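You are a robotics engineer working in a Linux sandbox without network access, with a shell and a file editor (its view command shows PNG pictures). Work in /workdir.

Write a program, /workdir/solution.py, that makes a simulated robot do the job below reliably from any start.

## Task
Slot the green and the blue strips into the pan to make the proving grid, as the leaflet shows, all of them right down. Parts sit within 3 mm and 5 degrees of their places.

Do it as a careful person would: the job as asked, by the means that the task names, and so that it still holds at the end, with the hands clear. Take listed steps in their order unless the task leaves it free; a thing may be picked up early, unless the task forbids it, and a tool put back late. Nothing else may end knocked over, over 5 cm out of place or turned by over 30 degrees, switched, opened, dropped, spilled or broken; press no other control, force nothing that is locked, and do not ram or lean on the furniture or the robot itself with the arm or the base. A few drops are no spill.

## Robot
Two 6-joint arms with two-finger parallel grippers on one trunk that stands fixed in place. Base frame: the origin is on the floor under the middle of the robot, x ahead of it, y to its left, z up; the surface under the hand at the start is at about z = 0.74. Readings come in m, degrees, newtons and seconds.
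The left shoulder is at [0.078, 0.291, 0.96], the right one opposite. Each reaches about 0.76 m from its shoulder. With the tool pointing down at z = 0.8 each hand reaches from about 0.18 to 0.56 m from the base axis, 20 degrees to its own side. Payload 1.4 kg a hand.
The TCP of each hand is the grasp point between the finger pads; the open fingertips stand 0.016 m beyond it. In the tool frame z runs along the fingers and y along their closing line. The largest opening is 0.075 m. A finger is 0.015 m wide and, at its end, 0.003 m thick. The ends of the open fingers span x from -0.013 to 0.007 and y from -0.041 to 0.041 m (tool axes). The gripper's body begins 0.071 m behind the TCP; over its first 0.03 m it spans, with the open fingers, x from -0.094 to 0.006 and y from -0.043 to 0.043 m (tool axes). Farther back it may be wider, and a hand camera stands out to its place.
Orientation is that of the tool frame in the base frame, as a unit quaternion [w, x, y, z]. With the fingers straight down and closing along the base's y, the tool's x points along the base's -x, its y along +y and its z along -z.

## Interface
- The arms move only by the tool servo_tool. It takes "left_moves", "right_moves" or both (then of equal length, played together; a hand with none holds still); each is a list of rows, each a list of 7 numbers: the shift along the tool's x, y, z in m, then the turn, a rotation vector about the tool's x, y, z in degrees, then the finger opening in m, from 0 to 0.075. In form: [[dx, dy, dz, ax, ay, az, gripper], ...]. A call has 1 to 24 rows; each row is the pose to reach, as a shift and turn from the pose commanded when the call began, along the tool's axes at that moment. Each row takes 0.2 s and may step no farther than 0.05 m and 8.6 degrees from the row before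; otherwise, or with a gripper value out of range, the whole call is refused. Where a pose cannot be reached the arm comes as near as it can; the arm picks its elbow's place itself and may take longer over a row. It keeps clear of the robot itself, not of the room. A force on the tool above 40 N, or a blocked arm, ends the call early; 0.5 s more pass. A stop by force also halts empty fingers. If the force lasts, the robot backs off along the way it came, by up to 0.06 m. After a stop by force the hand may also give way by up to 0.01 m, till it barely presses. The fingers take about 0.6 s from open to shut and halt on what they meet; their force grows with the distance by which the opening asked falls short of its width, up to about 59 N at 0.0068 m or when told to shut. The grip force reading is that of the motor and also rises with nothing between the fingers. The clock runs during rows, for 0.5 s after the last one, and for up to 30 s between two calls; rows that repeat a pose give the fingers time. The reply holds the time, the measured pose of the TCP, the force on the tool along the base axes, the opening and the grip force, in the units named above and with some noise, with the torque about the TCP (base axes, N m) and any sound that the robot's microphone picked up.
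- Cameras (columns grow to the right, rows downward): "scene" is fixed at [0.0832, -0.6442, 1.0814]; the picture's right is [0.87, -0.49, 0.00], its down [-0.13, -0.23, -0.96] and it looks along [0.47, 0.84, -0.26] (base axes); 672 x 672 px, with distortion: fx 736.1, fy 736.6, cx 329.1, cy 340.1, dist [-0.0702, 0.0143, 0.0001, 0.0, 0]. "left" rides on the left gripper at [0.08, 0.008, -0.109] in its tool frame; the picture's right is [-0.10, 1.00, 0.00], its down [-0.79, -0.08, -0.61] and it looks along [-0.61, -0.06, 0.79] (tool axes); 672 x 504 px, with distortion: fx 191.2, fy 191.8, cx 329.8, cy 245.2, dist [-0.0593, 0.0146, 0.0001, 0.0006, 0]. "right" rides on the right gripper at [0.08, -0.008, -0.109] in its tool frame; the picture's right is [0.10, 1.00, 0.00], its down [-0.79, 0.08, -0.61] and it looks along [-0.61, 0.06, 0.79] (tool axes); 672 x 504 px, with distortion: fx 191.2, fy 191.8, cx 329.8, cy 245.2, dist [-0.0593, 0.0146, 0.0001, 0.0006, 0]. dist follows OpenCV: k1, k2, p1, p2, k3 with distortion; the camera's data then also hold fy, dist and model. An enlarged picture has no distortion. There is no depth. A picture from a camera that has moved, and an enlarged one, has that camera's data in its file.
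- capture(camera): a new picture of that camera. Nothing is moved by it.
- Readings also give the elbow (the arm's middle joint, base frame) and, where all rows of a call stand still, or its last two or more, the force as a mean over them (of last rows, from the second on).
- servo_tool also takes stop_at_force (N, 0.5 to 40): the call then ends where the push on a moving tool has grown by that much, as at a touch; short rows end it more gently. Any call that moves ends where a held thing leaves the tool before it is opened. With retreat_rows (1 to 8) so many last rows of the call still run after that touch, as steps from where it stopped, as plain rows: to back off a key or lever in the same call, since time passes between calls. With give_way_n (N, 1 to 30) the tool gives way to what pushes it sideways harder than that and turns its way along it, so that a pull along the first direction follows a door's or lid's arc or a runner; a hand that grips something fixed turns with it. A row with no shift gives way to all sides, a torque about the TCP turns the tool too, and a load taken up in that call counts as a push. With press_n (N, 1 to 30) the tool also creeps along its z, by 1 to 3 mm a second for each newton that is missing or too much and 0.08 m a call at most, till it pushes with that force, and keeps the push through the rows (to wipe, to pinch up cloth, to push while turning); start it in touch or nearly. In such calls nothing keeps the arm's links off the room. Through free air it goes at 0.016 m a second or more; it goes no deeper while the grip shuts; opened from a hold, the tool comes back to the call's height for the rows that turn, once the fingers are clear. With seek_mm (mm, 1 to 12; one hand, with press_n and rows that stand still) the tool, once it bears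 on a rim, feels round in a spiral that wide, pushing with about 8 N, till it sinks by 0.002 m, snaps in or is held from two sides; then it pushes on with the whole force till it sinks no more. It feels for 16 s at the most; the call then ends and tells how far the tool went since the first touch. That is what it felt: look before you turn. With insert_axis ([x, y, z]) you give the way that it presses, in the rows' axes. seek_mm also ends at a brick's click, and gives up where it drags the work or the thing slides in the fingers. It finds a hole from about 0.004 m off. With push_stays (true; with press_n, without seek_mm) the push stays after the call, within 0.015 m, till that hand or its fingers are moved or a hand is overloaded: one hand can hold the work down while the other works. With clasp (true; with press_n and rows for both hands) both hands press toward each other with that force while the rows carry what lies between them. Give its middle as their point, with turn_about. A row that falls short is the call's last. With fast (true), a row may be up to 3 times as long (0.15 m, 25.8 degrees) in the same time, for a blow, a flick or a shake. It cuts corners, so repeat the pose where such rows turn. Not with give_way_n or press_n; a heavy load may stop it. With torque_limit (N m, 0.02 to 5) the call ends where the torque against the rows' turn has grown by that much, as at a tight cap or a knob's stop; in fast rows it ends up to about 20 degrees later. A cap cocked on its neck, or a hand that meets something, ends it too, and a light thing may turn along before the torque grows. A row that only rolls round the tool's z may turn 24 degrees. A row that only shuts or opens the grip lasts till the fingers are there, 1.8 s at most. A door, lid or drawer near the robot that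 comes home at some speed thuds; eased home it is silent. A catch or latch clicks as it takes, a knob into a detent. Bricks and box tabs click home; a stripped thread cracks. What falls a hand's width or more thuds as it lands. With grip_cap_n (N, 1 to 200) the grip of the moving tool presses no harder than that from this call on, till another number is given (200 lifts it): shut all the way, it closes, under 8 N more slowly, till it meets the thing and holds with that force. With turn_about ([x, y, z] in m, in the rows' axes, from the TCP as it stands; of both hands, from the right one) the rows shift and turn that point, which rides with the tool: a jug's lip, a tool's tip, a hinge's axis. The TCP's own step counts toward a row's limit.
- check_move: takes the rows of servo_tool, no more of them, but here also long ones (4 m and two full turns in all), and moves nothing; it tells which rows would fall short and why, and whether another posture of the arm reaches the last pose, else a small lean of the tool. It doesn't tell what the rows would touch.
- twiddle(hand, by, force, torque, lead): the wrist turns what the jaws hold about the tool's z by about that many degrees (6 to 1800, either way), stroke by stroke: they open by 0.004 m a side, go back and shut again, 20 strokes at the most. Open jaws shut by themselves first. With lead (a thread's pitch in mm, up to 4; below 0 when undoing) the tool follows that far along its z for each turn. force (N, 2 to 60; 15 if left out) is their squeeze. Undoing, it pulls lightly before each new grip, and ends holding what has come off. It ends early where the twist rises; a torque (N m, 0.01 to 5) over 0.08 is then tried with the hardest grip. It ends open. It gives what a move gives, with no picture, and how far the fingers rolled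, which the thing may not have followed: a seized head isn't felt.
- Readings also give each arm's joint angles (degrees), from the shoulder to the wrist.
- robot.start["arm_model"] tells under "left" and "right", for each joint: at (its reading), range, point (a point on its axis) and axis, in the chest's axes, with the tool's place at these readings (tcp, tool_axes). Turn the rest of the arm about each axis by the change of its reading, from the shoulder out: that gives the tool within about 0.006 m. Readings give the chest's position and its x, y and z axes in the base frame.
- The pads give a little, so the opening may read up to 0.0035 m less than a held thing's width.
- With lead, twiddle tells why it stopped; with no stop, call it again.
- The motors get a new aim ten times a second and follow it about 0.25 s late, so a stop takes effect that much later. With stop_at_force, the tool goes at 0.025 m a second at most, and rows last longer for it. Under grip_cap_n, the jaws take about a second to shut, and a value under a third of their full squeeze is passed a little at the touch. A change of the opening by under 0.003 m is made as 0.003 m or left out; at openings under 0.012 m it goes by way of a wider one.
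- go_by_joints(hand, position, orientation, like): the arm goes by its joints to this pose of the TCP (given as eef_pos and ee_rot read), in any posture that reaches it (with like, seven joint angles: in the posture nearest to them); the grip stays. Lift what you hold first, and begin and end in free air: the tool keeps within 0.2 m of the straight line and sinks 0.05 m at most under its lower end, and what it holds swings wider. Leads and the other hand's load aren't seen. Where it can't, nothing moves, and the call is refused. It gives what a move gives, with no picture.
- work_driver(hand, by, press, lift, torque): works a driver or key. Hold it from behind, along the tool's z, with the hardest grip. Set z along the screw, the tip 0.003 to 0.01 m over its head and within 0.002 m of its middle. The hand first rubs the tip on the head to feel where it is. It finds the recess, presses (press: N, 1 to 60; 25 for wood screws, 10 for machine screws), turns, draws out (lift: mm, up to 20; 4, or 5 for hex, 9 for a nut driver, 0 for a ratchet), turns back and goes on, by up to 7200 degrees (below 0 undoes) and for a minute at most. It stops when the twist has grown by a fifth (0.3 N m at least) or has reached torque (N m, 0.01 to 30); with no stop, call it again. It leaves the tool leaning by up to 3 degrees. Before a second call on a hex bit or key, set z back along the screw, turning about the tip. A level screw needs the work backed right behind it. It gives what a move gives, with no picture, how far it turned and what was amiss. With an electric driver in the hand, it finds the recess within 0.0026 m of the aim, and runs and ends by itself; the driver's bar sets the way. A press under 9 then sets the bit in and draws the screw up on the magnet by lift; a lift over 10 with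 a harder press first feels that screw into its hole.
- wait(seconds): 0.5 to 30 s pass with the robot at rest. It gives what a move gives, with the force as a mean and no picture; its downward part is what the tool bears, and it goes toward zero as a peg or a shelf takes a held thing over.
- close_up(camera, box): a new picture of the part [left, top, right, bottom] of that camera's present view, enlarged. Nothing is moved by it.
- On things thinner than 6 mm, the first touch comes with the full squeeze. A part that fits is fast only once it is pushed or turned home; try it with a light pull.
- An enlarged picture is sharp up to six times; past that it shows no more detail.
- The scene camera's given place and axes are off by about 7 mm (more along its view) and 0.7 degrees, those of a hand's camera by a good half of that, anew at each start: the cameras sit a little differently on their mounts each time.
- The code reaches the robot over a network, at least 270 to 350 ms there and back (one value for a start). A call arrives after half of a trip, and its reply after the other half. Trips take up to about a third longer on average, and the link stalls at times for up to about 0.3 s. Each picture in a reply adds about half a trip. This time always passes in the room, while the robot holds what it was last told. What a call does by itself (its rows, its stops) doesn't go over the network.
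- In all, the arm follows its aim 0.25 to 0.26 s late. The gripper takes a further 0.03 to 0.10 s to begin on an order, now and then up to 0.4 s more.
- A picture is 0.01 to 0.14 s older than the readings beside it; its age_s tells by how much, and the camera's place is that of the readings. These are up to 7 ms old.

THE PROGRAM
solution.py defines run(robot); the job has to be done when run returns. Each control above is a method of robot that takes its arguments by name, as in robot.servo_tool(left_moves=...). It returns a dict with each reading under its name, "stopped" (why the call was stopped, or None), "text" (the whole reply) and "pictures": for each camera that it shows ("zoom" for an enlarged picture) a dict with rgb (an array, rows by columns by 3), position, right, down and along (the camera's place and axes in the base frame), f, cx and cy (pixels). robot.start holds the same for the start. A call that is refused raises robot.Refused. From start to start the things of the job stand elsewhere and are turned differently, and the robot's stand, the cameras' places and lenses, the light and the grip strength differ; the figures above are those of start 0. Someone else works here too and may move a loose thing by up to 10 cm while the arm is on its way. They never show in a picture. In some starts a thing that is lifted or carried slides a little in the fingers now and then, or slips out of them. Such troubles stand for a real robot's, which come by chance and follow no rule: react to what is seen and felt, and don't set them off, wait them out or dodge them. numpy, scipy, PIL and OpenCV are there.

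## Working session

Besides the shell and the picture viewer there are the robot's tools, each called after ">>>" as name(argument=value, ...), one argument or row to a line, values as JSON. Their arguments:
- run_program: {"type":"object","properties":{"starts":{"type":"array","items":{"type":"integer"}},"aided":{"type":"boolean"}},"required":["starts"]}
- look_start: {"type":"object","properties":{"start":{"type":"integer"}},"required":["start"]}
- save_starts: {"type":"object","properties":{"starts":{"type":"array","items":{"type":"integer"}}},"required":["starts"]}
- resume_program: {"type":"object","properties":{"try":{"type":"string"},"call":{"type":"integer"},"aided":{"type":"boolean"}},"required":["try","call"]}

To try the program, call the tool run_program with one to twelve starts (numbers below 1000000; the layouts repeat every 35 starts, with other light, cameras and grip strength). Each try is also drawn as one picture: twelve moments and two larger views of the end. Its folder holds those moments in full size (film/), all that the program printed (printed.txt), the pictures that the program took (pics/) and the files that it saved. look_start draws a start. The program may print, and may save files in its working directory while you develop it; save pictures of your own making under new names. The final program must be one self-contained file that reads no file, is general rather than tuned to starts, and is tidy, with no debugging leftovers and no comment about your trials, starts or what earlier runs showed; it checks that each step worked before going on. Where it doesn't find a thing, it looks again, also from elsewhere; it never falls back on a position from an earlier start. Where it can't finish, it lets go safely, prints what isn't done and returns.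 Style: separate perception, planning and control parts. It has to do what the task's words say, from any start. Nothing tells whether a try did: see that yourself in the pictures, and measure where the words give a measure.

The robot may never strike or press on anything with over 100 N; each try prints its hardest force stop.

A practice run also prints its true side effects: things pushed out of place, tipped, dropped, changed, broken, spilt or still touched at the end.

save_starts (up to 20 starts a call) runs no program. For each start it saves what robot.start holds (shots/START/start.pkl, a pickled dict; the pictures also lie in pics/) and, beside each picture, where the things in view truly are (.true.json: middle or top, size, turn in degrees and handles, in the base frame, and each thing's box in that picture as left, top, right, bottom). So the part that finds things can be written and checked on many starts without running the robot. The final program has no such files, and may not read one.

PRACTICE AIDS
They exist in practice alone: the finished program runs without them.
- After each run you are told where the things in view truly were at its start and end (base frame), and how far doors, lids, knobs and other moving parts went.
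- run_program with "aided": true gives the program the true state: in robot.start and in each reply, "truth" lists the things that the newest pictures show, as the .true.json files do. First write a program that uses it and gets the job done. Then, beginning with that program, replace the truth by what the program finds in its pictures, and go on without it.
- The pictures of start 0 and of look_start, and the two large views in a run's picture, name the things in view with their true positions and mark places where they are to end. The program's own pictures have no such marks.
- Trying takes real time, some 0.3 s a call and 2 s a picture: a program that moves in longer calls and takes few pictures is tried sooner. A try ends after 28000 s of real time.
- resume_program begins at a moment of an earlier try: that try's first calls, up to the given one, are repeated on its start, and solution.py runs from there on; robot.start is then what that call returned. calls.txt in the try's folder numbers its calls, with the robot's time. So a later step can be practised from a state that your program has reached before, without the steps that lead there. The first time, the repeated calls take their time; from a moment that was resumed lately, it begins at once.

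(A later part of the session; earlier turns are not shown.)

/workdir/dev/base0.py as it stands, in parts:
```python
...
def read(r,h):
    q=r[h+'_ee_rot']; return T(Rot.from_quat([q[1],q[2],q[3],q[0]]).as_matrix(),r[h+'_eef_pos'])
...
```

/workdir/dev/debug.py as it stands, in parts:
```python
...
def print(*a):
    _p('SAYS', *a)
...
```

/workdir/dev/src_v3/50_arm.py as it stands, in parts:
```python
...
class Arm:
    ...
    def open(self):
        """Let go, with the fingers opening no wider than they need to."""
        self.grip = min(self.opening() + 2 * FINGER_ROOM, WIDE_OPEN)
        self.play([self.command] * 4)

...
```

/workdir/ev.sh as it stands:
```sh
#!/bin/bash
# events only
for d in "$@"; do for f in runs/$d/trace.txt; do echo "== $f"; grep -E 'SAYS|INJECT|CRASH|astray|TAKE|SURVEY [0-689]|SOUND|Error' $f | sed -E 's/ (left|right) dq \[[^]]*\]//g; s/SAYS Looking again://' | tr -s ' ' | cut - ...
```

>>> run_program(
  starts=[51,56,59,60,61,62,64,66,69,82],
  aided=true,
)

```text
start 51: the program ran to its end; ended at 1199 s after 470 calls; force stops 0; side effects: none; picture: runs/026_start51/film.png
truly, at the start (base frame, m): slotted pan middle [0.47, 0.123, 0.754], turned 172.0 degrees; long green strip middle [0.54, 0.26, 0.764], turned 0.0 degrees; long green strip middle [0.54, 0.296, 0.764], turned 0.0 degrees; long green strip middle [0.54, 0.332, 0.764], turned 0.0 degrees; short blue strip middle [0.54, -0.06, 0.764], turned 0.0 degrees; short blue strip middle [0.54, -0.096, 0.764], turned 0.0 degrees; short blue strip middle [0.54, -0.132, 0.764], turned 0.0 degrees; short blue strip middle [0.54, -0.168, 0.764], turned 0.0 degrees; brass screw cap middle [0.505, 0.545, 0.747], turned -90.0 degrees; small crock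 middle [0.585, -0.37, 0.812], turned -180.0 degrees; red knob middle [0.56, 0.475, 0.755], turned -90.0 degrees; press stand middle [0.565, 0.67, 0.781], turned -90.0 degrees; plunger middle [0.615, 0.545, 0.794], turned -90.0 degrees
truly, at the end (base frame, m): slotted pan middle [0.37, 0.132, 0.754], turned 171.0 degrees; long green strip middle [0.364, 0.09, 0.767], turned -8.0 degrees; long green strip middle [0.376, 0.173, 0.767], turned -9.0 degrees; long green strip middle [0.37, 0.132, 0.767], turned -9.0 degrees; short blue strip middle [0.432, 0.123, 0.767], turned 82.0 degrees; short blue strip middle [0.39, 0.129, 0.767], turned 82.0 degrees; short blue strip middle [0.349, 0.135, 0.767], turned 82.0 degrees; short blue strip middle [0.307, 0.141, 0.767], turned 82.0 degrees; small crock middle [0.585, -0.37, 0.812], turned -180.0 degrees; red knob middle [0.56, 0.475, 0.755], turned -90.0 degrees; brass screw cap middle [0.505, 0.545, 0.747], turned -90.0 degrees; plunger middle [0.615, 0.545, 0.794], turned -90.0 degrees
[104] injected drop; [337] injected drop

start 56: the program ran to its end; ended at 1341 s after 516 calls; force stops 0; side effects: none; picture: runs/026_start56/film.png
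truly, at the start (base frame, m): slotted pan middle [0.534, 0.069, 0.754], turned -90.0 degrees; long green strip middle [0.49, 0.21, 0.764], turned 0.0 degrees; long green strip middle [0.49, 0.246, 0.764], turned 0.0 degrees; long green strip middle [0.49, 0.282, 0.764], turned 0.0 degrees; short blue strip middle [0.49, -0.11, 0.764], turned 0.0 degrees; short blue strip middle [0.49, -0.146, 0.764], turned 0.0 degrees; short blue strip middle [0.49, -0.182, 0.764], turned 0.0 degrees; short blue strip middle [0.49, -0.218, 0.764], turned 0.0 degrees; brass screw cap middle [0.455, 0.495, 0.747], turned -90.0 degrees; small crock middle [0.535, -0.42, 0.812], turned 180.0 degrees; red knob middle [0.51, 0.425, 0.755], turned -90.0 degrees; press stand middle [0.515, 0.62, 0.781], turned -90.0 degrees; plunger middle [0.565, 0.495, 0.794], turned -90.0 degrees; brass noodle die middle [0.455, 0.745, 0.745], turned -90.0 degrees
truly, at the end (base frame, m): slotted pan middle [0.398, 0.054, 0.754], turned -90.0 degrees; long green strip middle [0.44, 0.054, 0.767], turned -90.0 degrees; long green strip middle [0.398, 0.054, 0.767], turned 90.0 degrees; long green strip middle [0.356, 0.054, 0.767], turned -90.0 degrees; short blue strip middle [0.398, -0.009, 0.767], turned 0.0 degrees; short blue strip middle [0.398, 0.033, 0.767], turned 0.0 degrees; short blue strip middle [0.397, 0.075, 0.767], turned 0.0 degrees; short blue strip middle [0.397, 0.117, 0.767], turned 0.0 degrees; small crock middle [0.535, -0.42, 0.812], turned 180.0 degrees; red knob middle [0.51, 0.425, 0.755], turned -90.0 degrees; brass screw cap middle [0.455, 0.495, 0.747], turned -90.0 degrees; plunger middle [0.565, 0.495, 0.794], turned -90.0 degrees; press stand middle [0.515, 0.62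, 0.781], turned -90.0 degrees
[142] injected drop; [179] the left hand was stopped:  4 (left hand): the held thing left t; [386] injected drop

start 59: the program ran to its end; ended at 1244 s after 481 calls; force stops 0; side effects: none; picture: runs/026_start59/film.png
truly, at the start (base frame, m): slotted pan middle [0.503, 0.035, 0.754], turned 93.0 degrees; long green strip middle [0.49, 0.21, 0.764], turned 0.0 degrees; long green strip middle [0.49, 0.246, 0.764], turned 0.0 degrees; long green strip middle [0.49, 0.282, 0.764], turned 0.0 degrees; short blue strip middle [0.49, -0.11, 0.764], turned 0.0 degrees; short blue strip middle [0.49, -0.146, 0.764], turned 0.0 degrees; short blue strip middle [0.49, -0.182, 0.764], turned 0.0 degrees; short blue strip middle [0.49, -0.218, 0.764], turned 0.0 degrees; small crock middle [0.535, -0.42, 0.812], turned 180.0 degrees; red knob middle [0.51, 0.425, 0.755], turned -90.0 degrees
truly, at the end (base frame, m): slotted pan middle [0.404, 0.043, 0.754], turned 93.0 degrees; long green strip middle [0.446, 0.044, 0.767], turned -87.0 degrees; long green strip middle [0.404, 0.042, 0.767], turned -87.0 degrees; long green strip middle [0.362, 0.04, 0.767], turned 93.0 degrees; short blue strip middle [0.407, -0.02, 0.767], turned 3.0 degrees; short blue strip middle [0.405, 0.022, 0.767], turned 3.0 degrees; short blue strip middle [0.401, 0.105, 0.767], turned 3.0 degrees; short blue strip middle [0.403, 0.064, 0.767], turned 3.0 degrees; small crock middle [0.535, -0.42, 0.812], turned 180.0 degrees; red knob middle [0.51, 0.425, 0.755], turned -90.0 degrees; brass screw cap middle [0.455, 0.495, 0.747], turned -90.0 degrees; plunger middle [0.565, 0.495, 0.794], turned -90.0 degrees; press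 stand middle [0.515, 0.62, 0.781], turned -90.0 degrees
[167] injected drop; [336] injected drop

start 60: the program ran to its end; ended at 1121 s after 450 calls; force stops 0; side effects: none; picture: runs/026_start60/film.png
truly, at the start (base frame, m): slotted pan middle [0.519, 0.033, 0.754], turned -88.0 degrees; long green strip middle [0.49, 0.21, 0.764], turned 0.0 degrees; long green strip middle [0.49, 0.246, 0.764], turned 0.0 degrees; long green strip middle [0.49, 0.282, 0.764], turned 0.0 degrees; short blue strip middle [0.49, -0.11, 0.764], turned 0.0 degrees; short blue strip middle [0.49, -0.146, 0.764], turned 0.0 degrees; short blue strip middle [0.49, -0.182, 0.764], turned 0.0 degrees; short blue strip middle [0.49, -0.218, 0.764], turned 0.0 degrees; small crock middle [0.535, -0.42, 0.812], turned 180.0 degrees; red knob middle [0.51, 0.425, 0.755], turned -90.0 degrees
truly, at the end (base frame, m): slotted pan middle [0.425, 0.039, 0.754], turned -88.0 degrees; long green strip middle [0.467, 0.041, 0.767], turned -87.0 degrees; long green strip middle [0.425, 0.039, 0.767], turned -87.0 degrees; long green strip middle [0.384, 0.037, 0.767], turned -88.0 degrees; short blue strip middle [0.428, -0.024, 0.767], turned 2.0 degrees; short blue strip middle [0.426, 0.018, 0.767], turned 2.0 degrees; short blue strip middle [0.424, 0.06, 0.767], turned 2.0 degrees; short blue strip middle [0.422, 0.102, 0.767], turned 2.0 degrees; small crock middle [0.535, -0.42, 0.812], turned 180.0 degrees; red knob middle [0.51, 0.425, 0.755], turned -90.0 degrees; brass screw cap middle [0.455, 0.495, 0.747], turned -90.0 degrees; plunger middle [0.565, 0.495, 0.794], turned -90.0 degrees; press stand middle [0.515, 0.62, 0.781], turned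 -90.0 degrees
[134] injected drop; [248] injected drop

start 61: the program ran to its end; ended at 1294 s after 497 calls; force stops 0; side effects: none; picture: runs/026_start61/film.png
truly, at the start (base frame, m): slotted pan middle [0.45, 0.068, 0.754], turned -86.0 degrees; long green strip middle [0.49, 0.21, 0.764], turned 0.0 degrees; long green strip middle [0.49, 0.246, 0.764], turned 0.0 degrees; long green strip middle [0.49, 0.282, 0.764], turned 0.0 degrees; short blue strip middle [0.49, -0.11, 0.764], turned 0.0 degrees; short blue strip middle [0.49, -0.146, 0.764], turned 0.0 degrees; short blue strip middle [0.49, -0.182, 0.764], turned 0.0 degrees; short blue strip middle [0.49, -0.218, 0.764], turned 0.0 degrees; small crock middle [0.535, -0.42, 0.812], turned -180.0 degrees; brass screw cap middle [0.455, 0.495, 0.747], turned -90.0 degrees; red knob middle [0.51, 0.425, 0.755], turned -90.0 degrees; press stand middle [0.515, 0.62, 0.781], turned -90.0 degrees; plunger middle [0.565, 0.495, 0.794], turned -90.0 degrees; brass noodle die middle [0.455, 0.745, 0.745], turned -90.0 degrees
truly, at the end (base frame, m): slotted pan middle [0.371, 0.055, 0.754], turned -86.0 degrees; long green strip middle [0.413, 0.057, 0.767], turned -86.0 degrees; long green strip middle [0.372, 0.054, 0.767], turned -86.0 degrees; long green strip middle [0.33, 0.052, 0.767], turned -86.0 degrees; short blue strip middle [0.375, -0.008, 0.767], turned -176.0 degrees; short blue strip middle [0.373, 0.034, 0.767], turned 4.0 degrees; short blue strip middle [0.37, 0.076, 0.767], turned 4.0 degrees; short blue strip middle [0.368, 0.118, 0.767], turned 4.0 degrees; small crock middle [0.535, -0.42, 0.812], turned -180.0 degrees; red knob middle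 [0.51, 0.425, 0.755], turned -90.0 degrees; brass screw cap middle [0.455, 0.495, 0.747], turned -90.0 degrees; plunger middle [0.565, 0.495, 0.794], turned -90.0 degrees; press stand middle [0.515, 0.62, 0.781], turned -90.0 degrees
[102] injected drop; [148] a green strip is not where it was; [287] injected drop

start 62: the program ran to its end; ended at 1237 s after 483 calls; force stops 0; side effects: none; picture: runs/026_start62/film.png
truly, at the start (base frame, m): slotted pan middle [0.472, 0.05, 0.754], turned -101.0 degrees; long green strip middle [0.49, 0.21, 0.764], turned 0.0 degrees; long green strip middle [0.49, 0.246, 0.764], turned 0.0 degrees; long green strip middle [0.49, 0.282, 0.764], turned 0.0 degrees; short blue strip middle [0.49, -0.11, 0.764], turned 0.0 degrees; short blue strip middle [0.49, -0.146, 0.764], turned 0.0 degrees; short blue strip middle [0.49, -0.182, 0.764], turned 0.0 degrees; short blue strip middle [0.49, -0.218, 0.764], turned 0.0 degrees; small crock middle [0.535, -0.42, 0.812], turned 180.0 degrees; red knob middle [0.51, 0.425, 0.755], turned -90.0 degrees; proving grid leaflet middle [0.739, 0.14, 0.873], turned -97.0 degrees
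truly, at the end (base frame, m): slotted pan middle [0.356, 0.067, 0.754], turned -100.0 degrees; long green strip middle [0.356, 0.066, 0.767], turned 80.0 degrees; long green strip middle [0.398, 0.059, 0.767], turned -100.0 degrees; long green strip middle [0.315, 0.074, 0.767], turned -100.0 degrees; short blue strip middle [0.345, 0.005, 0.767], turned -10.0 degrees; short blue strip middle [0.352, 0.046, 0.767], turned 170.0 degrees; short blue strip middle [0.36, 0.087, 0.767], turned -10.0 degrees; short blue strip middle [0.368, 0.129, 0.767], turned -10.0 degrees; small crock middle [0.535, -0.42, 0.812], turned 180.0 degrees; red knob middle [0.51, 0.425, 0.755], turned -90.0 degrees; brass screw cap middle [0.455, 0.495, 0.747], turned -90.0 degrees; plunger middle [0.565, 0.495, 0.794], turned -90.0 degrees; press stand middle [0.515, 0.62, 0.781], turned -90.0 degrees; proving grid leaflet middle [0.739, 0.14, 0.873], turned -97.0 degrees
[107] injected drop; [307] injected drop

start 64: the program ran to its end; ended at 1082 s after 425 calls; force stops 0; side effects: none; picture: runs/026_start64/film.png
truly, at the start (base frame, m): slotted pan middle [0.394, 0.058, 0.754], turned 105.0 degrees; long green strip middle [0.49, 0.21, 0.764], turned 0.0 degrees; long green strip middle [0.49, 0.246, 0.764], turned 0.0 degrees; long green strip middle [0.49, 0.282, 0.764], turned 0.0 degrees; short blue strip middle [0.49, -0.11, 0.764], turned 0.0 degrees; short blue strip middle [0.49, -0.146, 0.764], turned 0.0 degrees; short blue strip middle [0.49, -0.182, 0.764], turned 0.0 degrees; short blue strip middle [0.49, -0.218, 0.764], turned 0.0 degrees; small crock middle [0.535, -0.42, 0.812], turned 180.0 degrees; red knob middle [0.51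, 0.425, 0.755], turned -90.0 degrees
truly, at the end (base frame, m): slotted pan middle [0.394, 0.058, 0.754], turned 105.0 degrees; long green strip middle [0.435, 0.068, 0.767], turned -76.0 degrees; long green strip middle [0.394, 0.058, 0.767], turned -75.0 degrees; long green strip middle [0.354, 0.047, 0.767], turned -75.0 degrees; short blue strip middle [0.41, -0.003, 0.767], turned 15.0 degrees; short blue strip middle [0.399, 0.037, 0.767], turned 15.0 degrees; short blue strip middle [0.389, 0.078, 0.767], turned -165.0 degrees; short blue strip middle [0.379, 0.119, 0.767], turned 15.0 degrees; small crock middle [0.535, -0.42, 0.812], turned 180.0 degrees; red knob middle [0.51, 0.425, 0.755], turned -90.0 degrees; brass screw cap middle [0.455, 0.495, 0.747], turned -90.0 degrees; plunger middle [0.565, 0.495, 0.794], turned -90.0 degrees; press stand middle [0.515, 0.62, 0.781], turned -90.0 degrees
[110] injected drop; [275] injected drop

start 66: the program ran to its end; ended at 1064 s after 417 calls; force stops 0; side effects: none; picture: runs/026_start66/film.png
truly, at the start (base frame, m): slotted pan middle [0.384, 0.076, 0.754], turned -178.0 degrees; long green strip middle [0.49, 0.21, 0.764], turned 0.0 degrees; long green strip middle [0.49, 0.246, 0.764], turned 0.0 degrees; long green strip middle [0.49, 0.282, 0.764], turned 0.0 degrees; short blue strip middle [0.49, -0.11, 0.764], turned 0.0 degrees; short blue strip middle [0.49, -0.146, 0.764], turned 0.0 degrees; short blue strip middle [0.49, -0.182, 0.764], turned 0.0 degrees; short blue strip middle [0.49, -0.218, 0.764], turned 0.0 degrees; small crock middle [0.535, -0.42, 0.812], turned 180.0 degrees; red knob middle [0.51, 0.425, 0.755], turned -90.0 degrees
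truly, at the end (base frame, m): slotted pan middle [0.384, 0.076, 0.754], turned -178.0 degrees; long green strip middle [0.383, 0.118, 0.767], turned 1.0 degrees; long green strip middle [0.384, 0.076, 0.767], turned 2.0 degrees; long green strip middle [0.385, 0.034, 0.767], turned 2.0 degrees; short blue strip middle [0.447, 0.078, 0.767], turned 91.0 degrees; short blue strip middle [0.405, 0.076, 0.767], turned 91.0 degrees; short blue strip middle [0.363, 0.075, 0.767], turned 91.0 degrees; short blue strip middle [0.321, 0.074, 0.767], turned -88.0 degrees; small crock middle [0.535, -0.42, 0.812], turned 180.0 degrees; red knob middle [0.51, 0.425, 0.755], turned -90.0 degrees; brass screw cap middle [0.455, 0.495, 0.747], turned -90.0 degrees; plunger middle [0.565, 0.495, 0.794], turned -90.0 degrees; press stand middle [0.515, 0.62, 0.781], turned -90.0 degrees
[113] injected drop; [309] injected drop

start 69: the program ran to its end; ended at 1783 s after 674 calls; force stops 0; side effects: none; picture: runs/026_start69/film.png
truly, at the start (base frame, m): slotted pan middle [0.454, 0.111, 0.754], turned -1.0 degrees; long green strip middle [0.54, 0.26, 0.764], turned 0.0 degrees; long green strip middle [0.54, 0.296, 0.764], turned 0.0 degrees; long green strip middle [0.54, 0.332, 0.764], turned 0.0 degrees; short blue strip middle [0.54, -0.06, 0.764], turned 0.0 degrees; short blue strip middle [0.54, -0.096, 0.764], turned 0.0 degrees; short blue strip middle [0.54, -0.132, 0.764], turned 0.0 degrees; short blue strip middle [0.54, -0.168, 0.764], turned 0.0 degrees; brass screw cap middle [0.505, 0.545, 0.747], turned -90.0 degrees; small crock middle [0.585, -0.37, 0.812], turned -180.0 degrees; red knob middle [0.56, 0.475, 0.755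], turned -90.0 degrees; press stand middle [0.565, 0.67, 0.781], turned -90.0 degrees; plunger middle [0.615, 0.545, 0.794], turned -90.0 degrees
truly, at the end (base frame, m): slotted pan middle [0.383, 0.103, 0.754], turned 0.0 degrees; long green strip middle [0.383, 0.145, 0.767], turned 0.0 degrees; long green strip middle [0.383, 0.103, 0.767], turned 0.0 degrees; long green strip middle [0.383, 0.062, 0.767], turned 0.0 degrees; short blue strip middle [0.446, 0.103, 0.767], turned 90.0 degrees; short blue strip middle [0.404, 0.103, 0.767], turned 90.0 degrees; short blue strip middle [0.362, 0.103, 0.767], turned 90.0 degrees; short blue strip middle [0.32, 0.103, 0.767], turned 90.0 degrees; small crock middle [0.585, -0.37, 0.812], turned -180.0 degrees; red knob middle [0.56, 0.475, 0.755], turned -90.0 degrees; brass screw cap middle [0.505, 0.545, 0.747], turned -90.0 degrees; plunger middle [0.615, 0.545, 0.794], turned -90.0 degrees
[37] the pan is not where it was; [141] injected drop; [173] a green strip is not where it was; [389] injected drop; [450] the left hand was stopped:  5 (left hand): the held thing left t; [507] the right hand was stopped:  19 (right hand): the held thing lef; [584] the right hand was stopped:  4 (right hand): the held thing left

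start 82: the program ran to its end; ended at 1187 s after 457 calls; force stops 0; side effects: none; picture: runs/026_start82/film.png
truly, at the start (base frame, m): slotted pan middle [0.431, 0.116, 0.754], turned 15.0 degrees; long green strip middle [0.54, 0.26, 0.764], turned 0.0 degrees; long green strip middle [0.54, 0.296, 0.764], turned 0.0 degrees; long green strip middle [0.54, 0.332, 0.764], turned 0.0 degrees; short blue strip middle [0.54, -0.06, 0.764], turned 0.0 degrees; short blue strip middle [0.54, -0.096, 0.764], turned 0.0 degrees; short blue strip middle [0.54, -0.132, 0.764], turned 0.0 degrees; short blue strip middle [0.54, -0.168, 0.764], turned 0.0 degrees; brass screw cap middle [0.505, 0.545, 0.747], turned -90.0 degrees; small crock middle [0.585, -0.37, 0.812], turned -180.0 degrees; red knob middle [0.56, 0.475, 0.755], turned -90.0 degrees; press stand middle [0.565, 0.67, 0.781], turned -90.0 degrees; plunger middle [0.615, 0.545, 0.794], turned -90.0 degrees
truly, at the end (base frame, m): slotted pan middle [0.359, 0.089, 0.754], turned 15.0 degrees; long green strip middle [0.348, 0.129, 0.767], turned 15.0 degrees; long green strip middle [0.359, 0.089, 0.767], turned 15.0 degrees; long green strip middle [0.371, 0.048, 0.767], turned 16.0 degrees; short blue strip middle [0.42, 0.105, 0.767], turned 105.0 degrees; short blue strip middle [0.38, 0.094, 0.767], turned 105.0 degrees; short blue strip middle [0.339, 0.083, 0.767], turned -75.0 degrees; short blue strip middle [0.299, 0.071, 0.767], turned 106.0 degrees; small crock middle [0.585, -0.37, 0.812], turned -180.0 degrees; red knob middle [0.56, 0.475, 0.755], turned -90.0 degrees; brass screw cap middle [0.505, 0.545, 0.747], turned -90.0 degrees; plunger middle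 [0.615, 0.545, 0.794], turned -90.0 degrees
[102] injected drop; [317] injected drop
```

```bash
cd /workdir && cat > dev/lost.py <<'E'
import pickle,glob,re,numpy as np
for d in sorted(glob.glob('/workdir/runs/02[0-9]_*')):
    try: L=pickle.load(open(d+'/log.pkl','rb'))
    except Exception: continue
    T=open(d+'/trace.txt').read(); inj=[int(x) for x in re.findall(r'\[(\d+)\] INJECT',T)]; picks=[int(x) for x in re.findall(r'\[(\d+)\] PICKED',T)]
    for i,(n,kw,r) in enumerate(L):
        if r.get('stopped') and 'left the tool' in r['stopped'] and not any(0<=i-j<=2 for j in inj):
            h=[k for k in kw][0].split('_')[0]; p=max(x for x in picks if x<i)
            print(d[14:],i,h,'held',round(r['time_s']-L[p][2]['time_s'],1),'s openings',[round(L[k][2][h+'_opening']*1e3,1) for k in range(p,i) if h+'_opening' in L[k][2]][-6:],'force',L[p][2][h+'_finger_force'], 'pick no',picks.index(p)+1,'of',len(picks))
E
python3 dev/lost.py; W=125 ./ev.sh 026_start69 026_start61 | grep -v -e INJECT -e injected; awk -F'[][]' '$2>=172 && $2<=173' runs/026_start69/trace.txt | tr -s ' ' | cut -c1-130;  awk -F'[][]' '$2>=141 && $2<=148' runs/026_start61/trace.txt | tr -s ' ' | cut -c1-130
```

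```text
021_start15 321 right held 2.4 s openings [38.7] force 53.5 pick no 7 of 11
021_start6 297 right held 5.0 s openings [3.1, 3.1, 0.0] force 49.8 pick no 6 of 12
022_start11 236 right held 6.5 s openings [3.2, 3.2, 3.2] force 58.6 pick no 5 of 8
022_start33 100 left held 4.4 s openings [3.1, 3.1] force 53.6 pick no 1 of 8
023_start51 839 right held 10.9 s openings [3.2, 3.2, 3.2, 3.2] force 49.7 pick no 11 of 14
023_start53 409 right held 4.4 s openings [38.7, 38.7] force 50.6 pick no 10 of 13
023_start53 450 right held 9.1 s openings [39.1, 39.1, 39.1, 39.1, 39.1] force 49.9 pick no 11 of 13
023_start53 499 left held 36.6 s openings [75.0, 75.0, 19.5, 19.5, 19.5, 19.5] force 0.0 pick no 12 of 13
026_start56 179 left held 4.7 s openings [38.9, 38.9] force 51.3 pick no 3 of 11
026_start62 341 left held 115.2 s openings [75.0, 75.0, 56.1, 56.1, 56.1, 56.1] force 44.0 pick no 7 of 11
026_start69 450 left held 26.0 s openings [3.0, 3.0, 3.0, 3.0, 3.0, 3.0] force 53.8 pick no 9 of 14
026_start69 507 right held 11.3 s openings [3.2, 3.2, 3.2, 3.2] force 54.3 pick no 11 of 14
026_start69 584 right held 4.3 s openings [3.2, 3.0] force 54.4 pick no 13 of 14
== runs/026_start69/trace.txt
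[37] the pan is not where it was
[167] green [497.1 224. 737.4] ypr [-179.6 -0.2 -0.6] astray 
[169] TAKE left [-5.4 0. 34. ] ypr [180. 10. 180.] tool [491.9 223.6 771.4] ypr [-179.6 9.8 -180. ]
[173] a green strip is not where it was
[200] green [496.7 223.5 738. ] ypr [-179.7 -0.1 -0.8] astray 
[202] TAKE left [-5.4 0. 34. ] ypr [180. 10. 180.] tool [491.3 223.1 772. ] ypr [-179.7 9.9 -180. ]
[415] blue [499.2 -81.5 761.2] ypr [-148.3 -8.6 -98.8] astray 
[417] TAKE right [-34.2 14. 20. ] ypr [-165. 0. -90.] tool [ 483.3 -117.1 776.9] ypr [-150.6 6.2 171.2]
[431] TAKE left [-26.4 0. 34. ] ypr [180. 10. 180.] tool [324.2 101.9 884.7] ypr [ 145. 8.6 -149.2]
[450] SOUND heard thud
[450] the left hand was stopped: stopped in row 5 (left hand): the held thing left the tool; the commanded pose is now the me
[476] blue [370.8 261.6 744.2] ypr [-13.5 0. 90. ] astray 
[478] TAKE left [-30. 10. 20.] ypr [-180. 0. -90.] tool [336.9 249.2 754.2] ypr [ 166.5 -0. -180. ]
[493] TAKE right [-25.1 0. 34. ] ypr [180. 15. 180.] tool [351.7 -24.5 881.2] ypr [ -26.8 7.5 -118.8]
[507] the right hand was stopped: stopped in row 19 (right hand): the held thing left the tool; the commanded pose is now the
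[533] blue [ 363.7 -206.3 739.7] ypr [-140.7 -0.2 0.4] astray 
[535] TAKE right [-25.1 0. 34. ] ypr [180. 15. 180.] tool [ 344.3 -222. 773.8] ypr [-140.7 14.8 -180. ]
[584] the right hand was stopped: stopped in row 4 (right hand): the held thing left the tool; the commanded pose is now the 
== runs/026_start61/trace.txt
[128] green [451.8 136.4 772.4] ypr [132.9 -11. 104.4] astray 
[130] TAKE left [-57.2 -6. 20. ] ypr [165. 0. 90.] tool [429. 191.6 784.1] ypr [ 136.6 3.5 -165.9]
[144] TAKE right [-2.9 0. 34. ] ypr [180. 20. 180.] tool [341.6 -85.7 885.2] ypr [-150.6 17. 147.9]
[148] a green strip is not where it was
[164] green [389.9 276.5 920.8] ypr [-180. -8. 88.1] astray held
[169] TAKE right [-2.9 0. 34. ] ypr [180. 20. 180.] tool [342.8 -87.1 887.6] ypr [-150.1 17.3 148.4]
[313] blue [382.4 -18. 789.4] ypr [-170.7 -0. 90. ] astray 
[315] TAKE left [-30. -6. 20.] ypr [180. 0. 90.] tool [349.6 -3.1 795.4] ypr [-170.7 -0. -180. ]
[330] TAKE right [-26.4 0. 34. ] ypr [180. 10. 180.] tool [324.7 56.2 882.8] ypr [-147.1 6.8 134.2]
[173] fit View panx4 sup 0.77 sc 0.50 n 1270 moved [ 1. 0.3 1. -0. -0.3 -0.3] f=227 0.2s
[173] fit Strip greenx1 sup 0.45 sc 0.23 n 192 moved [-0.2 0.4 1.2 -0.1 0.4 -0.2] f=227 0.0s
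[173] SAYS Looking again: a green strip is not where it was
[142] fit Strip greenx1 sup 0.74 sc 0.39 n 218 moved [ 1.5 1.5 0.6 2.2 -0.9 -0.5] f=501 0.1s
[142] fit Strip greenx1 sup 0.74 sc 0.39 n 218 moved [ 0. 0. -0. 0.1 -0. 0. ] f=501 0.0s
[144] TAKE right [-2.9 0. 34. ] ypr [180. 20. 180.] tool [341.6 -85.7 885.2] ypr [-150.6 17. 147.9]
[148] fit View greenx1 sup 0.44 sc 0.21 n 108 moved [ 0.3 3.6 2.3 0.6 -0.3 0.1] f=326 0.3s
[148] fit Strip greenx1 sup 0.43 sc 0.20 n 109 moved [ 0.1 0. -0.1 0. -0.1 -0. ] f=326 0.0s
[148] SAYS Looking again: a green strip is not where it was
```

```bash
cd /workdir && ls && cat build.sh && wc -l src/*.py && awk 'length>120' src/*.py | head && grep -n GOOD_SUPPORT src/*.py
```

```text
build.sh
dev
ev.sh
mos.py
pics
runs
seg.sh
shots
solution.py
src
start0
tab.py
tr.sh
view
#!/bin/bash
cd /workdir
if [ "$1" = final ]; then cat src/*.py > solution.py; else cat src/*.py dev/debug.py "$@" > solution.py; fi
python3 -c "import solution" && wc -l solution.py
   93 src/00_head.py
  150 src/10_parts.py
  243 src/20_view.py
  126 src/30_detect.py
  248 src/35_scene.py
   57 src/40_kin.py
  292 src/45_plan.py
  169 src/50_arm.py
  324 src/70_task.py
 1702 total
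src/20_view.py:5:GOOD_SUPPORT = {"pan": 0.55, "green": 0.45, "blue": 0.4}  # the share of a part's edges that must be found
src/20_view.py:193:        return sum(hits) > GOOD_SUPPORT[body.kind] * (len(hits) + 10)
```

```bash
cd /workdir && cat src/00_head.py src/10_parts.py src/20_view.py
```

```text
"""Slot the green and then the blue strips into the pan to make the proving grid.

The arms' readings are too coarse for the slots, so everything is measured against the pan itself: edge models of
the pan and the strips are fitted to the hands' pictures. One hand carries a strip while the other one watches.
"""
import contextlib
import itertools
from typing import NamedTuple

import cv2
import numpy as np
from scipy.optimize import least_squares
from scipy.spatial.transform import Rotation

MM = 1e-3
DEG = np.pi / 180
HANDS = ("left", "right")
TABLE_Z = 0.74


class Trouble(Exception):
    """A step did not work."""


# ======================================================================================
# Geometry: poses are 4 x 4 matrices, twists are (shift, rotation vector)
# ======================================================================================

def rotation(vector):
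    return cv2.Rodrigues(np.asarray(vector, float))[0]


def rotation_vector(matrix):
    return Rotation.from_matrix(matrix).as_rotvec()


def frame(axes=np.eye(3), origin=(0, 0, 0)):
    pose = np.eye(4)
    pose[:3, :3], pose[:3, 3] = axes, origin
    return pose


def shift(x=0.0, y=0.0, z=0.0):
    return frame(origin=(x, y, z))


def turn(x=0.0, y=0.0, z=0.0):
    return frame(rotation((x, y, z)))


def inverse(pose):
    return np.linalg.inv(pose)


def apply(pose, points):
    return np.asarray(points) @ pose[:3, :3].T + pose[:3, 3]


def from_twist(twist):
    return frame(rotation(twist[3:]), twist[:3])


def to_twist(pose):
    return np.r_[pose[:3, 3], rotation_vector(pose[:3, :3])]


def offset(base, pose):
    """The twist that leads from base to pose, in the axes of base."""
    return to_twist(inverse(base) @ pose)


def orthonormal(axes):
    u, _, vt = np.linalg.svd(np.asarray(axes, float))
    return u @ vt


def unit(vectors):
    return vectors / (np.linalg.norm(vectors, axis=-1, keepdims=True) + 1e-12)


def heading(pose):
    return np.arctan2(pose[1, 0], pose[0, 0])


def spread(shift_mm, turn_deg):
    """Standard deviations of a twist; each part is one number or three."""
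    return np.r_[np.ones(3) * shift_mm * MM, np.ones(3) * turn_deg * DEG]


def box_corners(low, high):
    return np.array(list(itertools.product(*zip(low, high))), float)


# ======================================================================================
# Models of the parts (origin in the middle of the underside, x along the length, z up)
# and of the gripper
# ======================================================================================

PAN_HALF = np.array([116.7, 95.7]) * MM
PAN_INNER = np.array([105, 84]) * MM
PAN_RIM = 28 * MM
PAN_FLOOR = 6 * MM
SLOT_FLOOR = 7 * MM
SLOT_DEPTH = 8 * MM
SLOT_HALF = 2.5 * MM
CHAMFER = 1.5 * MM
STRIP_HEIGHT = 40 * MM
STRIP_HALF = 2 * MM
NOTCH_DEPTH = 20 * MM
HALF_LENGTH = {"green": 112.5 * MM, "blue": 91.5 * MM}
# Each colour's slots across the pan, with the colours in the leaflet's order.
SLOTS = {"green": np.array([-42, 0, 42]) * MM, "blue": np.array([-63, -21, 21, 63]) * MM}
TURNED_OVER = shift(z=STRIP_HEIGHT) @ turn(x=np.pi)

WIDE_OPEN = 0.075
FINGERTIP = np.array([5.5, 1.5, 16]) * MM
# Cuts through a finger, in the tool's axes: z, least x, greatest x, thickness.
FINGER_SECTIONS = np.array([(16, -2, 6, 3), (0, -13, 7, 7), (-30, -40, 5, 17), (-71, -94, 2, 28)]) * MM


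class Shape:
    """Sample points on a part's edges (start, end, the normals of both faces), and boxes that stand for its bulk."""

    def __init__(self, edges, boxes, spacing=3 * MM):
        rows = []
        for start, end, face_a, face_b in edges:
            count = max(1, round(np.linalg.norm(end - start) / spacing))
            rows += [(start + (end - start) * (k + 0.5) / count, unit(end - start), face_a, face_b)
                     for k in range(count)]
        self.points, self.tangents, self.face_a, self.face_b = map(np.array, zip(*rows))
        self.boxes = np.sort(np.array(boxes, float), axis=1)
        self.corners = box_corners(self.boxes[:, 0].min(0), self.boxes[:, 1].max(0))


def notched_line(centres, level, root):
    """(x, z) corners of chamfered notches that run from z = level to z = root."""
    lip = level + np.sign(root - level) * CHAMFER
    flank = [(SLOT_HALF + CHAMFER, level), (SLOT_HALF, lip), (SLOT_HALF, root)]
    return [corner for c in centres
            for corner in [(c - x, z) for x, z in flank] + [(c + x, z) for x, z in flank[::-1]]]


def plate_edges(outline, front, back, with_back=True):
    """Edges of a plate between y = front and y = back with a clockwise (x, z) outline."""
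    ring = np.array([(x, 0, z) for x, z in outline])
    across = np.array([0.0, 1, 0])
    normals = np.cross(unit(np.roll(ring, -1, 0) - ring), across)
    edges = []
    for k, (start, end) in enumerate(zip(ring, np.roll(ring, -1, 0))):
        edges.append((start + front * across, end + front * across, normals[k], -across))
        if with_back:
            edges.append((start + back * across, end + back * across, normals[k], across))
        edges.append((start + front * across, start + back * across, normals[k], normals[k - 1]))
    return edges


def teeth(half_length, centres, y_range, z_range):
    """Boxes that fill the room between notches."""
    stops = np.sort(np.r_[-half_length, centres - SLOT_HALF, centres + SLOT_HALF, half_length])
    return [np.array([span, y_range, z_range]).T for span in stops.reshape(-1, 2)]


def strip_shape(colour):
    """Green strips are notched from above, blue ones from below."""
    half, top, sides = HALF_LENGTH[colour], STRIP_HEIGHT, (-STRIP_HALF, STRIP_HALF)
    if colour == "green":
        notches, cut, solid, bevel = SLOTS["blue"], (NOTCH_DEPTH, top), (0, NOTCH_DEPTH), 2 * MM
        outline = [(-half, top), *notched_line(notches, top, NOTCH_DEPTH), (half, top),
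                   (half, bevel), (half - bevel, 0), (bevel - half, 0), (-half, bevel)]
    else:
        notches, cut, solid = SLOTS["green"], (0, NOTCH_DEPTH), (NOTCH_DEPTH, top)
        outline = [(-half, top), (half, top), (half, 0),
                   *notched_line(notches, 0, NOTCH_DEPTH)[::-1], (-half, 0)]
    boxes = teeth(half, notches, sides, cut) + [np.array([(-half, half), sides, solid]).T]
    return Shape(plate_edges(outline, *sides), boxes)


def pan_shape():
    """A floor and four walls that are slotted on the inside."""
    edges, boxes = [], [[(*-PAN_HALF, 0), (*PAN_HALF, PAN_FLOOR)]]
    along, out, up = np.eye(3)
    for side in range(4):
        order = slice(None, None, -1 if side % 2 else 1)
        (half, outer), (span, inner) = PAN_HALF[order], PAN_INNER[order]
        slots, back = SLOTS["green" if side % 2 else "blue"], inner + SLOT_DEPTH
        outline = [(-span, PAN_RIM), *notched_line(slots, PAN_RIM, SLOT_FLOOR), (span, PAN_RIM),
                   (span, PAN_FLOOR), (-span, PAN_FLOOR)]
        wall = [e for e in plate_edges(outline, inner, back, with_back=False)
                if abs(e[0][0] + e[1][0]) < 1.99 * span and e[2][2] > -0.5]
        wall += [((-span, inner, PAN_FLOOR), (span, inner, PAN_FLOOR), up, -out),
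                 ((span, inner, PAN_FLOOR), (span, inner, PAN_RIM), -along, -out),
                 ((-half, outer, PAN_RIM), (half, outer, PAN_RIM), up, out)]
        bulk = teeth(span + SLOT_DEPTH, slots, (inner, back), (0, PAN_RIM))
        bulk.append([(-half, back, 0), (half, outer, PAN_RIM)])
        place = turn(z=side * np.pi / 2)
        edges += [apply(place, np.array(edge)) for edge in wall]
        boxes += [apply(place, box) for box in bulk]
    return Shape(edges, boxes)


def rack_shape(colour):
    """The pieces of the rack's two bars that hold one strip, in the frame of that strip."""
    edges, boxes = [], []
    for side in (-1, 1):
        left, right = side * (HALF_LENGTH[colour] - 30 * MM) + np.array([-8, 8]) * MM
        low, high, reach = np.array([-4, 14, 18]) * MM
        edges += plate_edges([(left, high), (right, high), (right, low), (left, low)], -reach, reach)
        boxes.append([(left, -reach, low), (right, reach, high)])
    return Shape(edges, boxes)


SHAPES = {"pan": pan_shape(), "green": strip_shape("green"), "blue": strip_shape("blue"),
          "green rack": rack_shape("green"), "blue rack": rack_shape("blue")}


class Body:
    """A part of the job and where it is believed to be."""

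    def __init__(self, kind, pose):
        self.kind, self.shape, self.pose = kind, SHAPES[kind], pose

    def corners(self):
        return apply(self.pose, self.shape.corners)


def seat(pan_pose, colour, slot):
    """Where a strip sits when it is right down."""
    across = turn(z=np.pi / 2 * (colour == "blue"))
    return pan_pose @ across @ shift(0, SLOTS[colour][slot], SLOT_FLOOR)


def gripper_hulls(tool, opening, margin):
    """Point sets whose convex hulls cover a gripper."""
    hulls = [box_corners((-0.094, -0.043, -0.071), (0.002, 0.043, -0.101)),
             box_corners((-0.075, -0.031, -0.101), (-0.013, 0.031, -0.2))]
    for side in (-1, 1):
        rings = [box_corners((back - margin, side * (opening / 2 - margin), z + margin),
                             (front + margin, side * (opening / 2 + thickness + margin), z))
                 for z, back, front, thickness in FINGER_SECTIONS]
        hulls += [np.vstack(pair) for pair in zip(rings, rings[1:])]
    return [apply(tool, hull) for hull in hulls]


# ======================================================================================
# Perception: pictures, and fitting the parts' edges to them
# ======================================================================================

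GOOD_SUPPORT = {"pan": 0.55, "green": 0.45, "blue": 0.4}  # the share of a part's edges that must be found


class View:
    """A picture with its camera. read_pose is what the robot reports, pose the best estimate."""

    def __init__(self, picture):
        axes = np.array([picture["right"], picture["down"], picture["along"]], float).T
        self.read_pose = frame(orthonormal(axes), picture["position"])
        self.pose = self.read_pose.copy()
        self.focal = np.array([picture["f"], picture.get("fy", picture["f"])])
        self.centre = np.array([picture["cx"], picture["cy"]]) - 0.5
        self.distortion = np.asarray(picture.get("dist", np.zeros(5)), float)
        self.light = cv2.GaussianBlur(np.asarray(picture["rgb"], np.float32) ** 2, (0, 0), 0.6)
        self.rgb = np.sqrt(self.light)
        self.size = np.array(self.rgb.shape[1::-1])
        self.hidden = np.zeros(self.rgb.shape[:2], np.uint8)

    def to_pixels(self, local):
        """Pixels of points given in the camera's axes."""
        xy = np.clip(local[..., :2] / np.maximum(local[..., 2:], 1e-3), -6, 6)
        if self.distortion.any():
            k1, k2, p1, p2, _ = self.distortion
            x, y = xy[..., :1], xy[..., 1:]
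            r2 = np.minimum(x * x + y * y, 6)
            xy = xy * (1 + k1 * r2 + k2 * r2 * r2 + 2 * p1 * y + 2 * p2 * x) + r2 * [p2, p1]
        return xy * self.focal + self.centre

    def project(self, points):
        return self.to_pixels(apply(inverse(self.pose), points))

    def shows(self, pixels, border=3):
        """Which pixels lie in the picture and are not covered by the robot."""
        inside = np.all((pixels >= border) & (pixels <= self.size - 1 - border), axis=-1)
        col, row = np.moveaxis(np.clip(np.rint(pixels), 0, self.size - 1).astype(int), -1, 0)
        return inside & (self.hidden[row, col] == 0)

    def colours(self, pixels):
        return np.sqrt(cv2.remap(self.light, pixels.astype(np.float32), None, cv2.INTER_LINEAR,
                                 borderMode=cv2.BORDER_REPLICATE))

    def outline(self, hulls):
        """A mask of where the convex hulls of some point sets lie in the picture."""
        mask = np.zeros_like(self.hidden)
        for points in hulls:
            local = apply(inverse(self.pose), points)
            local = local[local[:, 2] > 0.01]
            if len(local) > 2:
                cv2.fillConvexPoly(mask, cv2.convexHull(self.to_pixels(local).astype(np.int32)), 1)
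        return mask


def tint(rgb, colour):
    """How much the colours are those of a green or blue strip, from 0 to 1."""
    r, g, b = np.moveaxis(rgb + 8.0, -1, 0)
    if colour == "green":
        return np.clip((np.log(g / np.maximum(r, b)) - 0.10) / 0.16, 0, 1)
    return np.clip((np.minimum(np.log(b / r), 2.5 * np.log(b / g)) - 0.22) / 0.25, 0, 1)


def any_tint(rgb):
    """How much the colours are those of either kind of strip, or of a blend of the two."""
    blend = np.clip((np.log((rgb[..., 1:].min(-1) + 8.0) / (rgb[..., 0] + 8.0)) - 0.15) / 0.2, 0, 1)
    return np.max([tint(rgb, "green"), tint(rgb, "blue"), blend], axis=0)


def warmth(rgb):
    """High on the wooden top, low on the metal pan."""
    return np.log((rgb[..., 0] + 8.0) / (rgb[..., 2] + 8.0))


def obstructed(eye, points, bodies, skin=0.25 * MM):
    """Which points are hidden from the eye by one of the bodies."""
    hidden = np.zeros(len(points), bool)
    for body in bodies:
        to_body = inverse(body.pose)
        origin = apply(to_body, eye)
        reciprocal = (1 / (apply(to_body, points) - origin + 1e-12)).T[:, :, None]
        near = (body.shape.boxes[:, 0] + skin - origin).T[:, None] * reciprocal
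        far = (body.shape.boxes[:, 1] - skin - origin).T[:, None] * reciprocal
        enter, leave = np.minimum(near, far).max(0), np.maximum(near, far).min(0)
        hidden |= ((enter < leave) & (enter < 1) & (leave > 0)).any(1)
    return hidden


class EdgeMatch:
    """The picture edges found within reach (pixels) of a body's visible edges."""

    CANDIDATES = 5

    def __init__(self, view, body, scene, reach):
        self.view, self.body = view, body
        shape, eye = body.shape, view.pose[:3, 3]
        to_camera = inverse(view.pose) @ body.pose
        sight = unit(apply(inverse(body.pose), eye) - shape.points)
        squareness = np.array([(face * sight).sum(1) for face in (shape.face_a, shape.face_b)])
        sees_a, sees_b = squareness > 0
        pixels = view.to_pixels(apply(to_camera, shape.points))
        keep = np.flatnonzero((squareness.max(0) > 0.1) & view.shows(pixels)
                              & (np.abs((shape.tangents * sight).sum(1)) < 0.97))
        if body.kind == "pan":
            keep = keep[any_tint(view.colours(pixels[None]))[0, keep] < 0.9]
        keep = keep[~obstructed(eye, apply(body.pose, shape.points[keep]), scene)]
        self.points, self.pixels = shape.points[keep], pixels[keep]
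        self.outline = (sees_a != sees_b)[keep]

        def seen(directions):
            return view.to_pixels(apply(to_camera, self.points + 1e-4 * directions[keep])) - self.pixels

        tangents = unit(seen(shape.tangents))
        self.normals = tangents[:, ::-1] * [1, -1]
        outward = seen(shape.face_a * (sees_a != sees_b)[:, None] + shape.face_b)
        self.normals[(self.normals * outward).sum(1) < 0] *= -1
        self.found = self.merit = np.zeros((len(keep), self.CANDIDATES))
        if len(keep):
            self._search(tangents, reach)

    def _search(self, tangents, reach):
        """Keep the strongest steps of fitting colours along each sample's normal."""
        steps = np.arange(-reach - 3, reach + 4.0)
        line = self.pixels[:, None] + steps[:, None] * self.normals[:, None]
        light = np.mean([self.view.colours(line + k * tangents[:, None]) ** 2 for k in (-1.5, 0, 1.5)], 0)
        slope = np.linalg.norm(light[:, 3:-1] - light[:, 1:-3], axis=2)
        before, here, after = slope[:, :-2], slope[:, 1:-1], slope[:, 2:]
        profile = np.sqrt(light)
        contrast = np.linalg.norm(profile[:, 4:-2] - profile[:, 2:-4], axis=2) / 2
        merit = np.clip((contrast - 3) / (contrast + 10), 0, 1) * ((here >= before) & (here > after))
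        inner, outer = profile[:, 1:-5], profile[:, 5:-1]
        if self.body.kind == "pan":
            on_rim = np.isclose(np.abs(self.points[:, :2]), PAN_HALF).any(1)[:, None]
            warming = warmth(outer) - warmth(inner)
            merit *= (1 - any_tint(inner)) * np.where(
                on_rim, np.clip(warming / 0.15, 0.15, 1).clip(any_tint(outer)),
                np.clip(1.5 - np.abs(warming) / 0.18, 0.15, 1) * (1 - any_tint(outer)))
        else:
            beyond = tint(outer, self.body.kind)
            merit *= tint(inner, self.body.kind) * np.where(self.outline[:, None], 1 - 0.6 * beyond, beyond)
        place = steps[3:-3] + np.clip(0.5 * (before - after) / np.minimum(before - 2 * here + after, -1e-6), -1, 1)
        best = np.argsort(-merit, axis=1)[:, :self.CANDIDATES]
        self.found, self.merit = np.take_along_axis(place, best, 1), np.take_along_axis(merit, best, 1)

    def misses(self, blur):
        """For each sample, the distance to its likeliest picture edge and the weight of that edge."""
        moved = ((self.view.project(apply(self.body.pose, self.points)) - self.pixels) * self.normals).sum(1)
        miss = self.found - moved[:, None]
        weight = self.merit * np.exp(-0.5 * (miss / blur) ** 2)
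        pick = np.arange(len(miss)), weight.argmax(1)
        return miss[pick], weight[pick]

    def gradients(self):
        """How the samples move along their normals with a twist of the camera and of the body."""
        to_camera = inverse(self.view.pose) @ self.body.pose
        local = apply(to_camera, self.points)
        nudged = self.view.to_pixels(local[:, None] + 1e-5 * np.eye(3)) - self.view.to_pixels(local)[:, None]
        in_camera = (nudged * self.normals[:, None]).sum(2) / 1e-5
        in_body = in_camera @ to_camera[:3, :3]
        return (-np.hstack([in_camera, np.cross(local, in_camera)]),
                np.hstack([in_body, np.cross(self.points, in_body)]))

    def hits(self):
        """Which samples lie on a picture edge."""
        miss, weight = self.misses(1.5)
        return (np.abs(miss) < 1.2) & (weight > 0.04)


class Fit:
    """Moves views and bodies until the bodies' edges lie on the pictures' edges.

    priors maps each thing that may move to the pose at which it is expected and the spread about that.
    """

    def __init__(self, views, bodies, scene, priors, reach):
        reach = np.clip(reach, 5, 40)
        for reach in [round(reach * 0.6 ** k) for k in range(6) if reach * 0.6 ** k > 4] + [3]:
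            matches = [EdgeMatch(view, body, scene, reach) for view in views for body in bodies]
            self.matches = [match for match in matches if len(match.points)]
            for share in (0.6, 0.5, 0.4, 0.3, 0.22):
                self._step(priors, max(reach * share, 0.8))
        if any(np.abs(offset(expected, thing.pose) / sigma).max() > 5 for thing, (expected, sigma) in priors.items()):
            self.matches = []
        self.poses = {thing: thing.pose for thing in priors}
        self.samples = sum(len(match.points) for match in self.matches)
        self.support = sum(match.hits().sum() for match in self.matches) / (self.samples + 10)
        self.score = sum(np.sqrt(match.misses(0.8)[1]).sum() for match in self.matches) / (self.samples + 100)

    def confirms(self, body):
        """Whether enough of a body's edges were found."""
        hits = [hit for match in self.matches if match.body is body for hit in match.hits()]
        return sum(hits) > GOOD_SUPPORT[body.kind] * (len(hits) + 10)

    def _step(self, priors, blur):
        """One Gauss-Newton step; picture edges count the less, the more blurs (pixels) they are away."""
        free = list(priors)
        normal, pull = np.zeros((len(free), 6, len(free), 6)), np.zeros((len(free), 6))
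        for i, (thing, (expected, sigma)) in enumerate(priors.items()):
            normal[i, :, i], pull[i] = np.diag(sigma ** -2), -offset(expected, thing.pose) / sigma ** 2
        for match in self.matches:
            miss, weight = match.misses(blur)
            weight = weight / (1 + blur ** 2)
            blocks = [(free.index(thing), block)
                      for thing, block in zip((match.view, match.body), match.gradients()) if thing in priors]
            for i, first in blocks:
                pull[i] += first.T @ (weight * miss)
                for j, second in blocks:
                    normal[i, :, j] += (first.T * weight) @ second
        steps = np.linalg.solve(normal.reshape(pull.size, -1), pull.ravel()).reshape(-1, 6)
        for thing, step in zip(free, steps):
            thing.pose = thing.pose @ from_twist(step)


def best_fit(views, bodies, scene, trials, enough=0.86):
    """The best fit out of trials (start poses, priors, reach). The more have been made, the less support is enough."""
    best = None
    for count, (start, priors, reach) in enumerate(trials):
        for thing, (expected, _) in priors.items():
            thing.pose = start.get(thing, expected)
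        fit = Fit(views, bodies, scene, priors, reach)
        if best is None or fit.score > 1.03 * best.score:
            best = fit
        if best.support > enough - min(0.02 * count, 0.16):
            break
    for thing, pose in best.poses.items():
        thing.pose = pose
    return best


def scattered(thing, doubts, views, target):
    """Trials from a thing's pose and around it, for doubts (spread, number); the views look at the target."""
    zoom = max(view.focal[0] / np.linalg.norm(view.pose[:3, 3] - target.pose[:3, 3]) for view in views)
    lever = 0.1 + np.linalg.norm(thing.pose[:3, 3] - target.pose[:3, 3]) / 2
    trials = []
    for sigma, count in doubts:
        reach = 1.5 * zoom * (sigma[:3].max() + sigma[3:].max() * lever)
        noise = np.random.default_rng(count).normal(size=(count, 6)) * (np.arange(count) > 0)[:, None]
        priors = {thing: (thing.pose, sigma)}
        trials += [({thing: thing.pose @ from_twist(row * sigma)}, priors, reach) for row in noise]
    return trials
```

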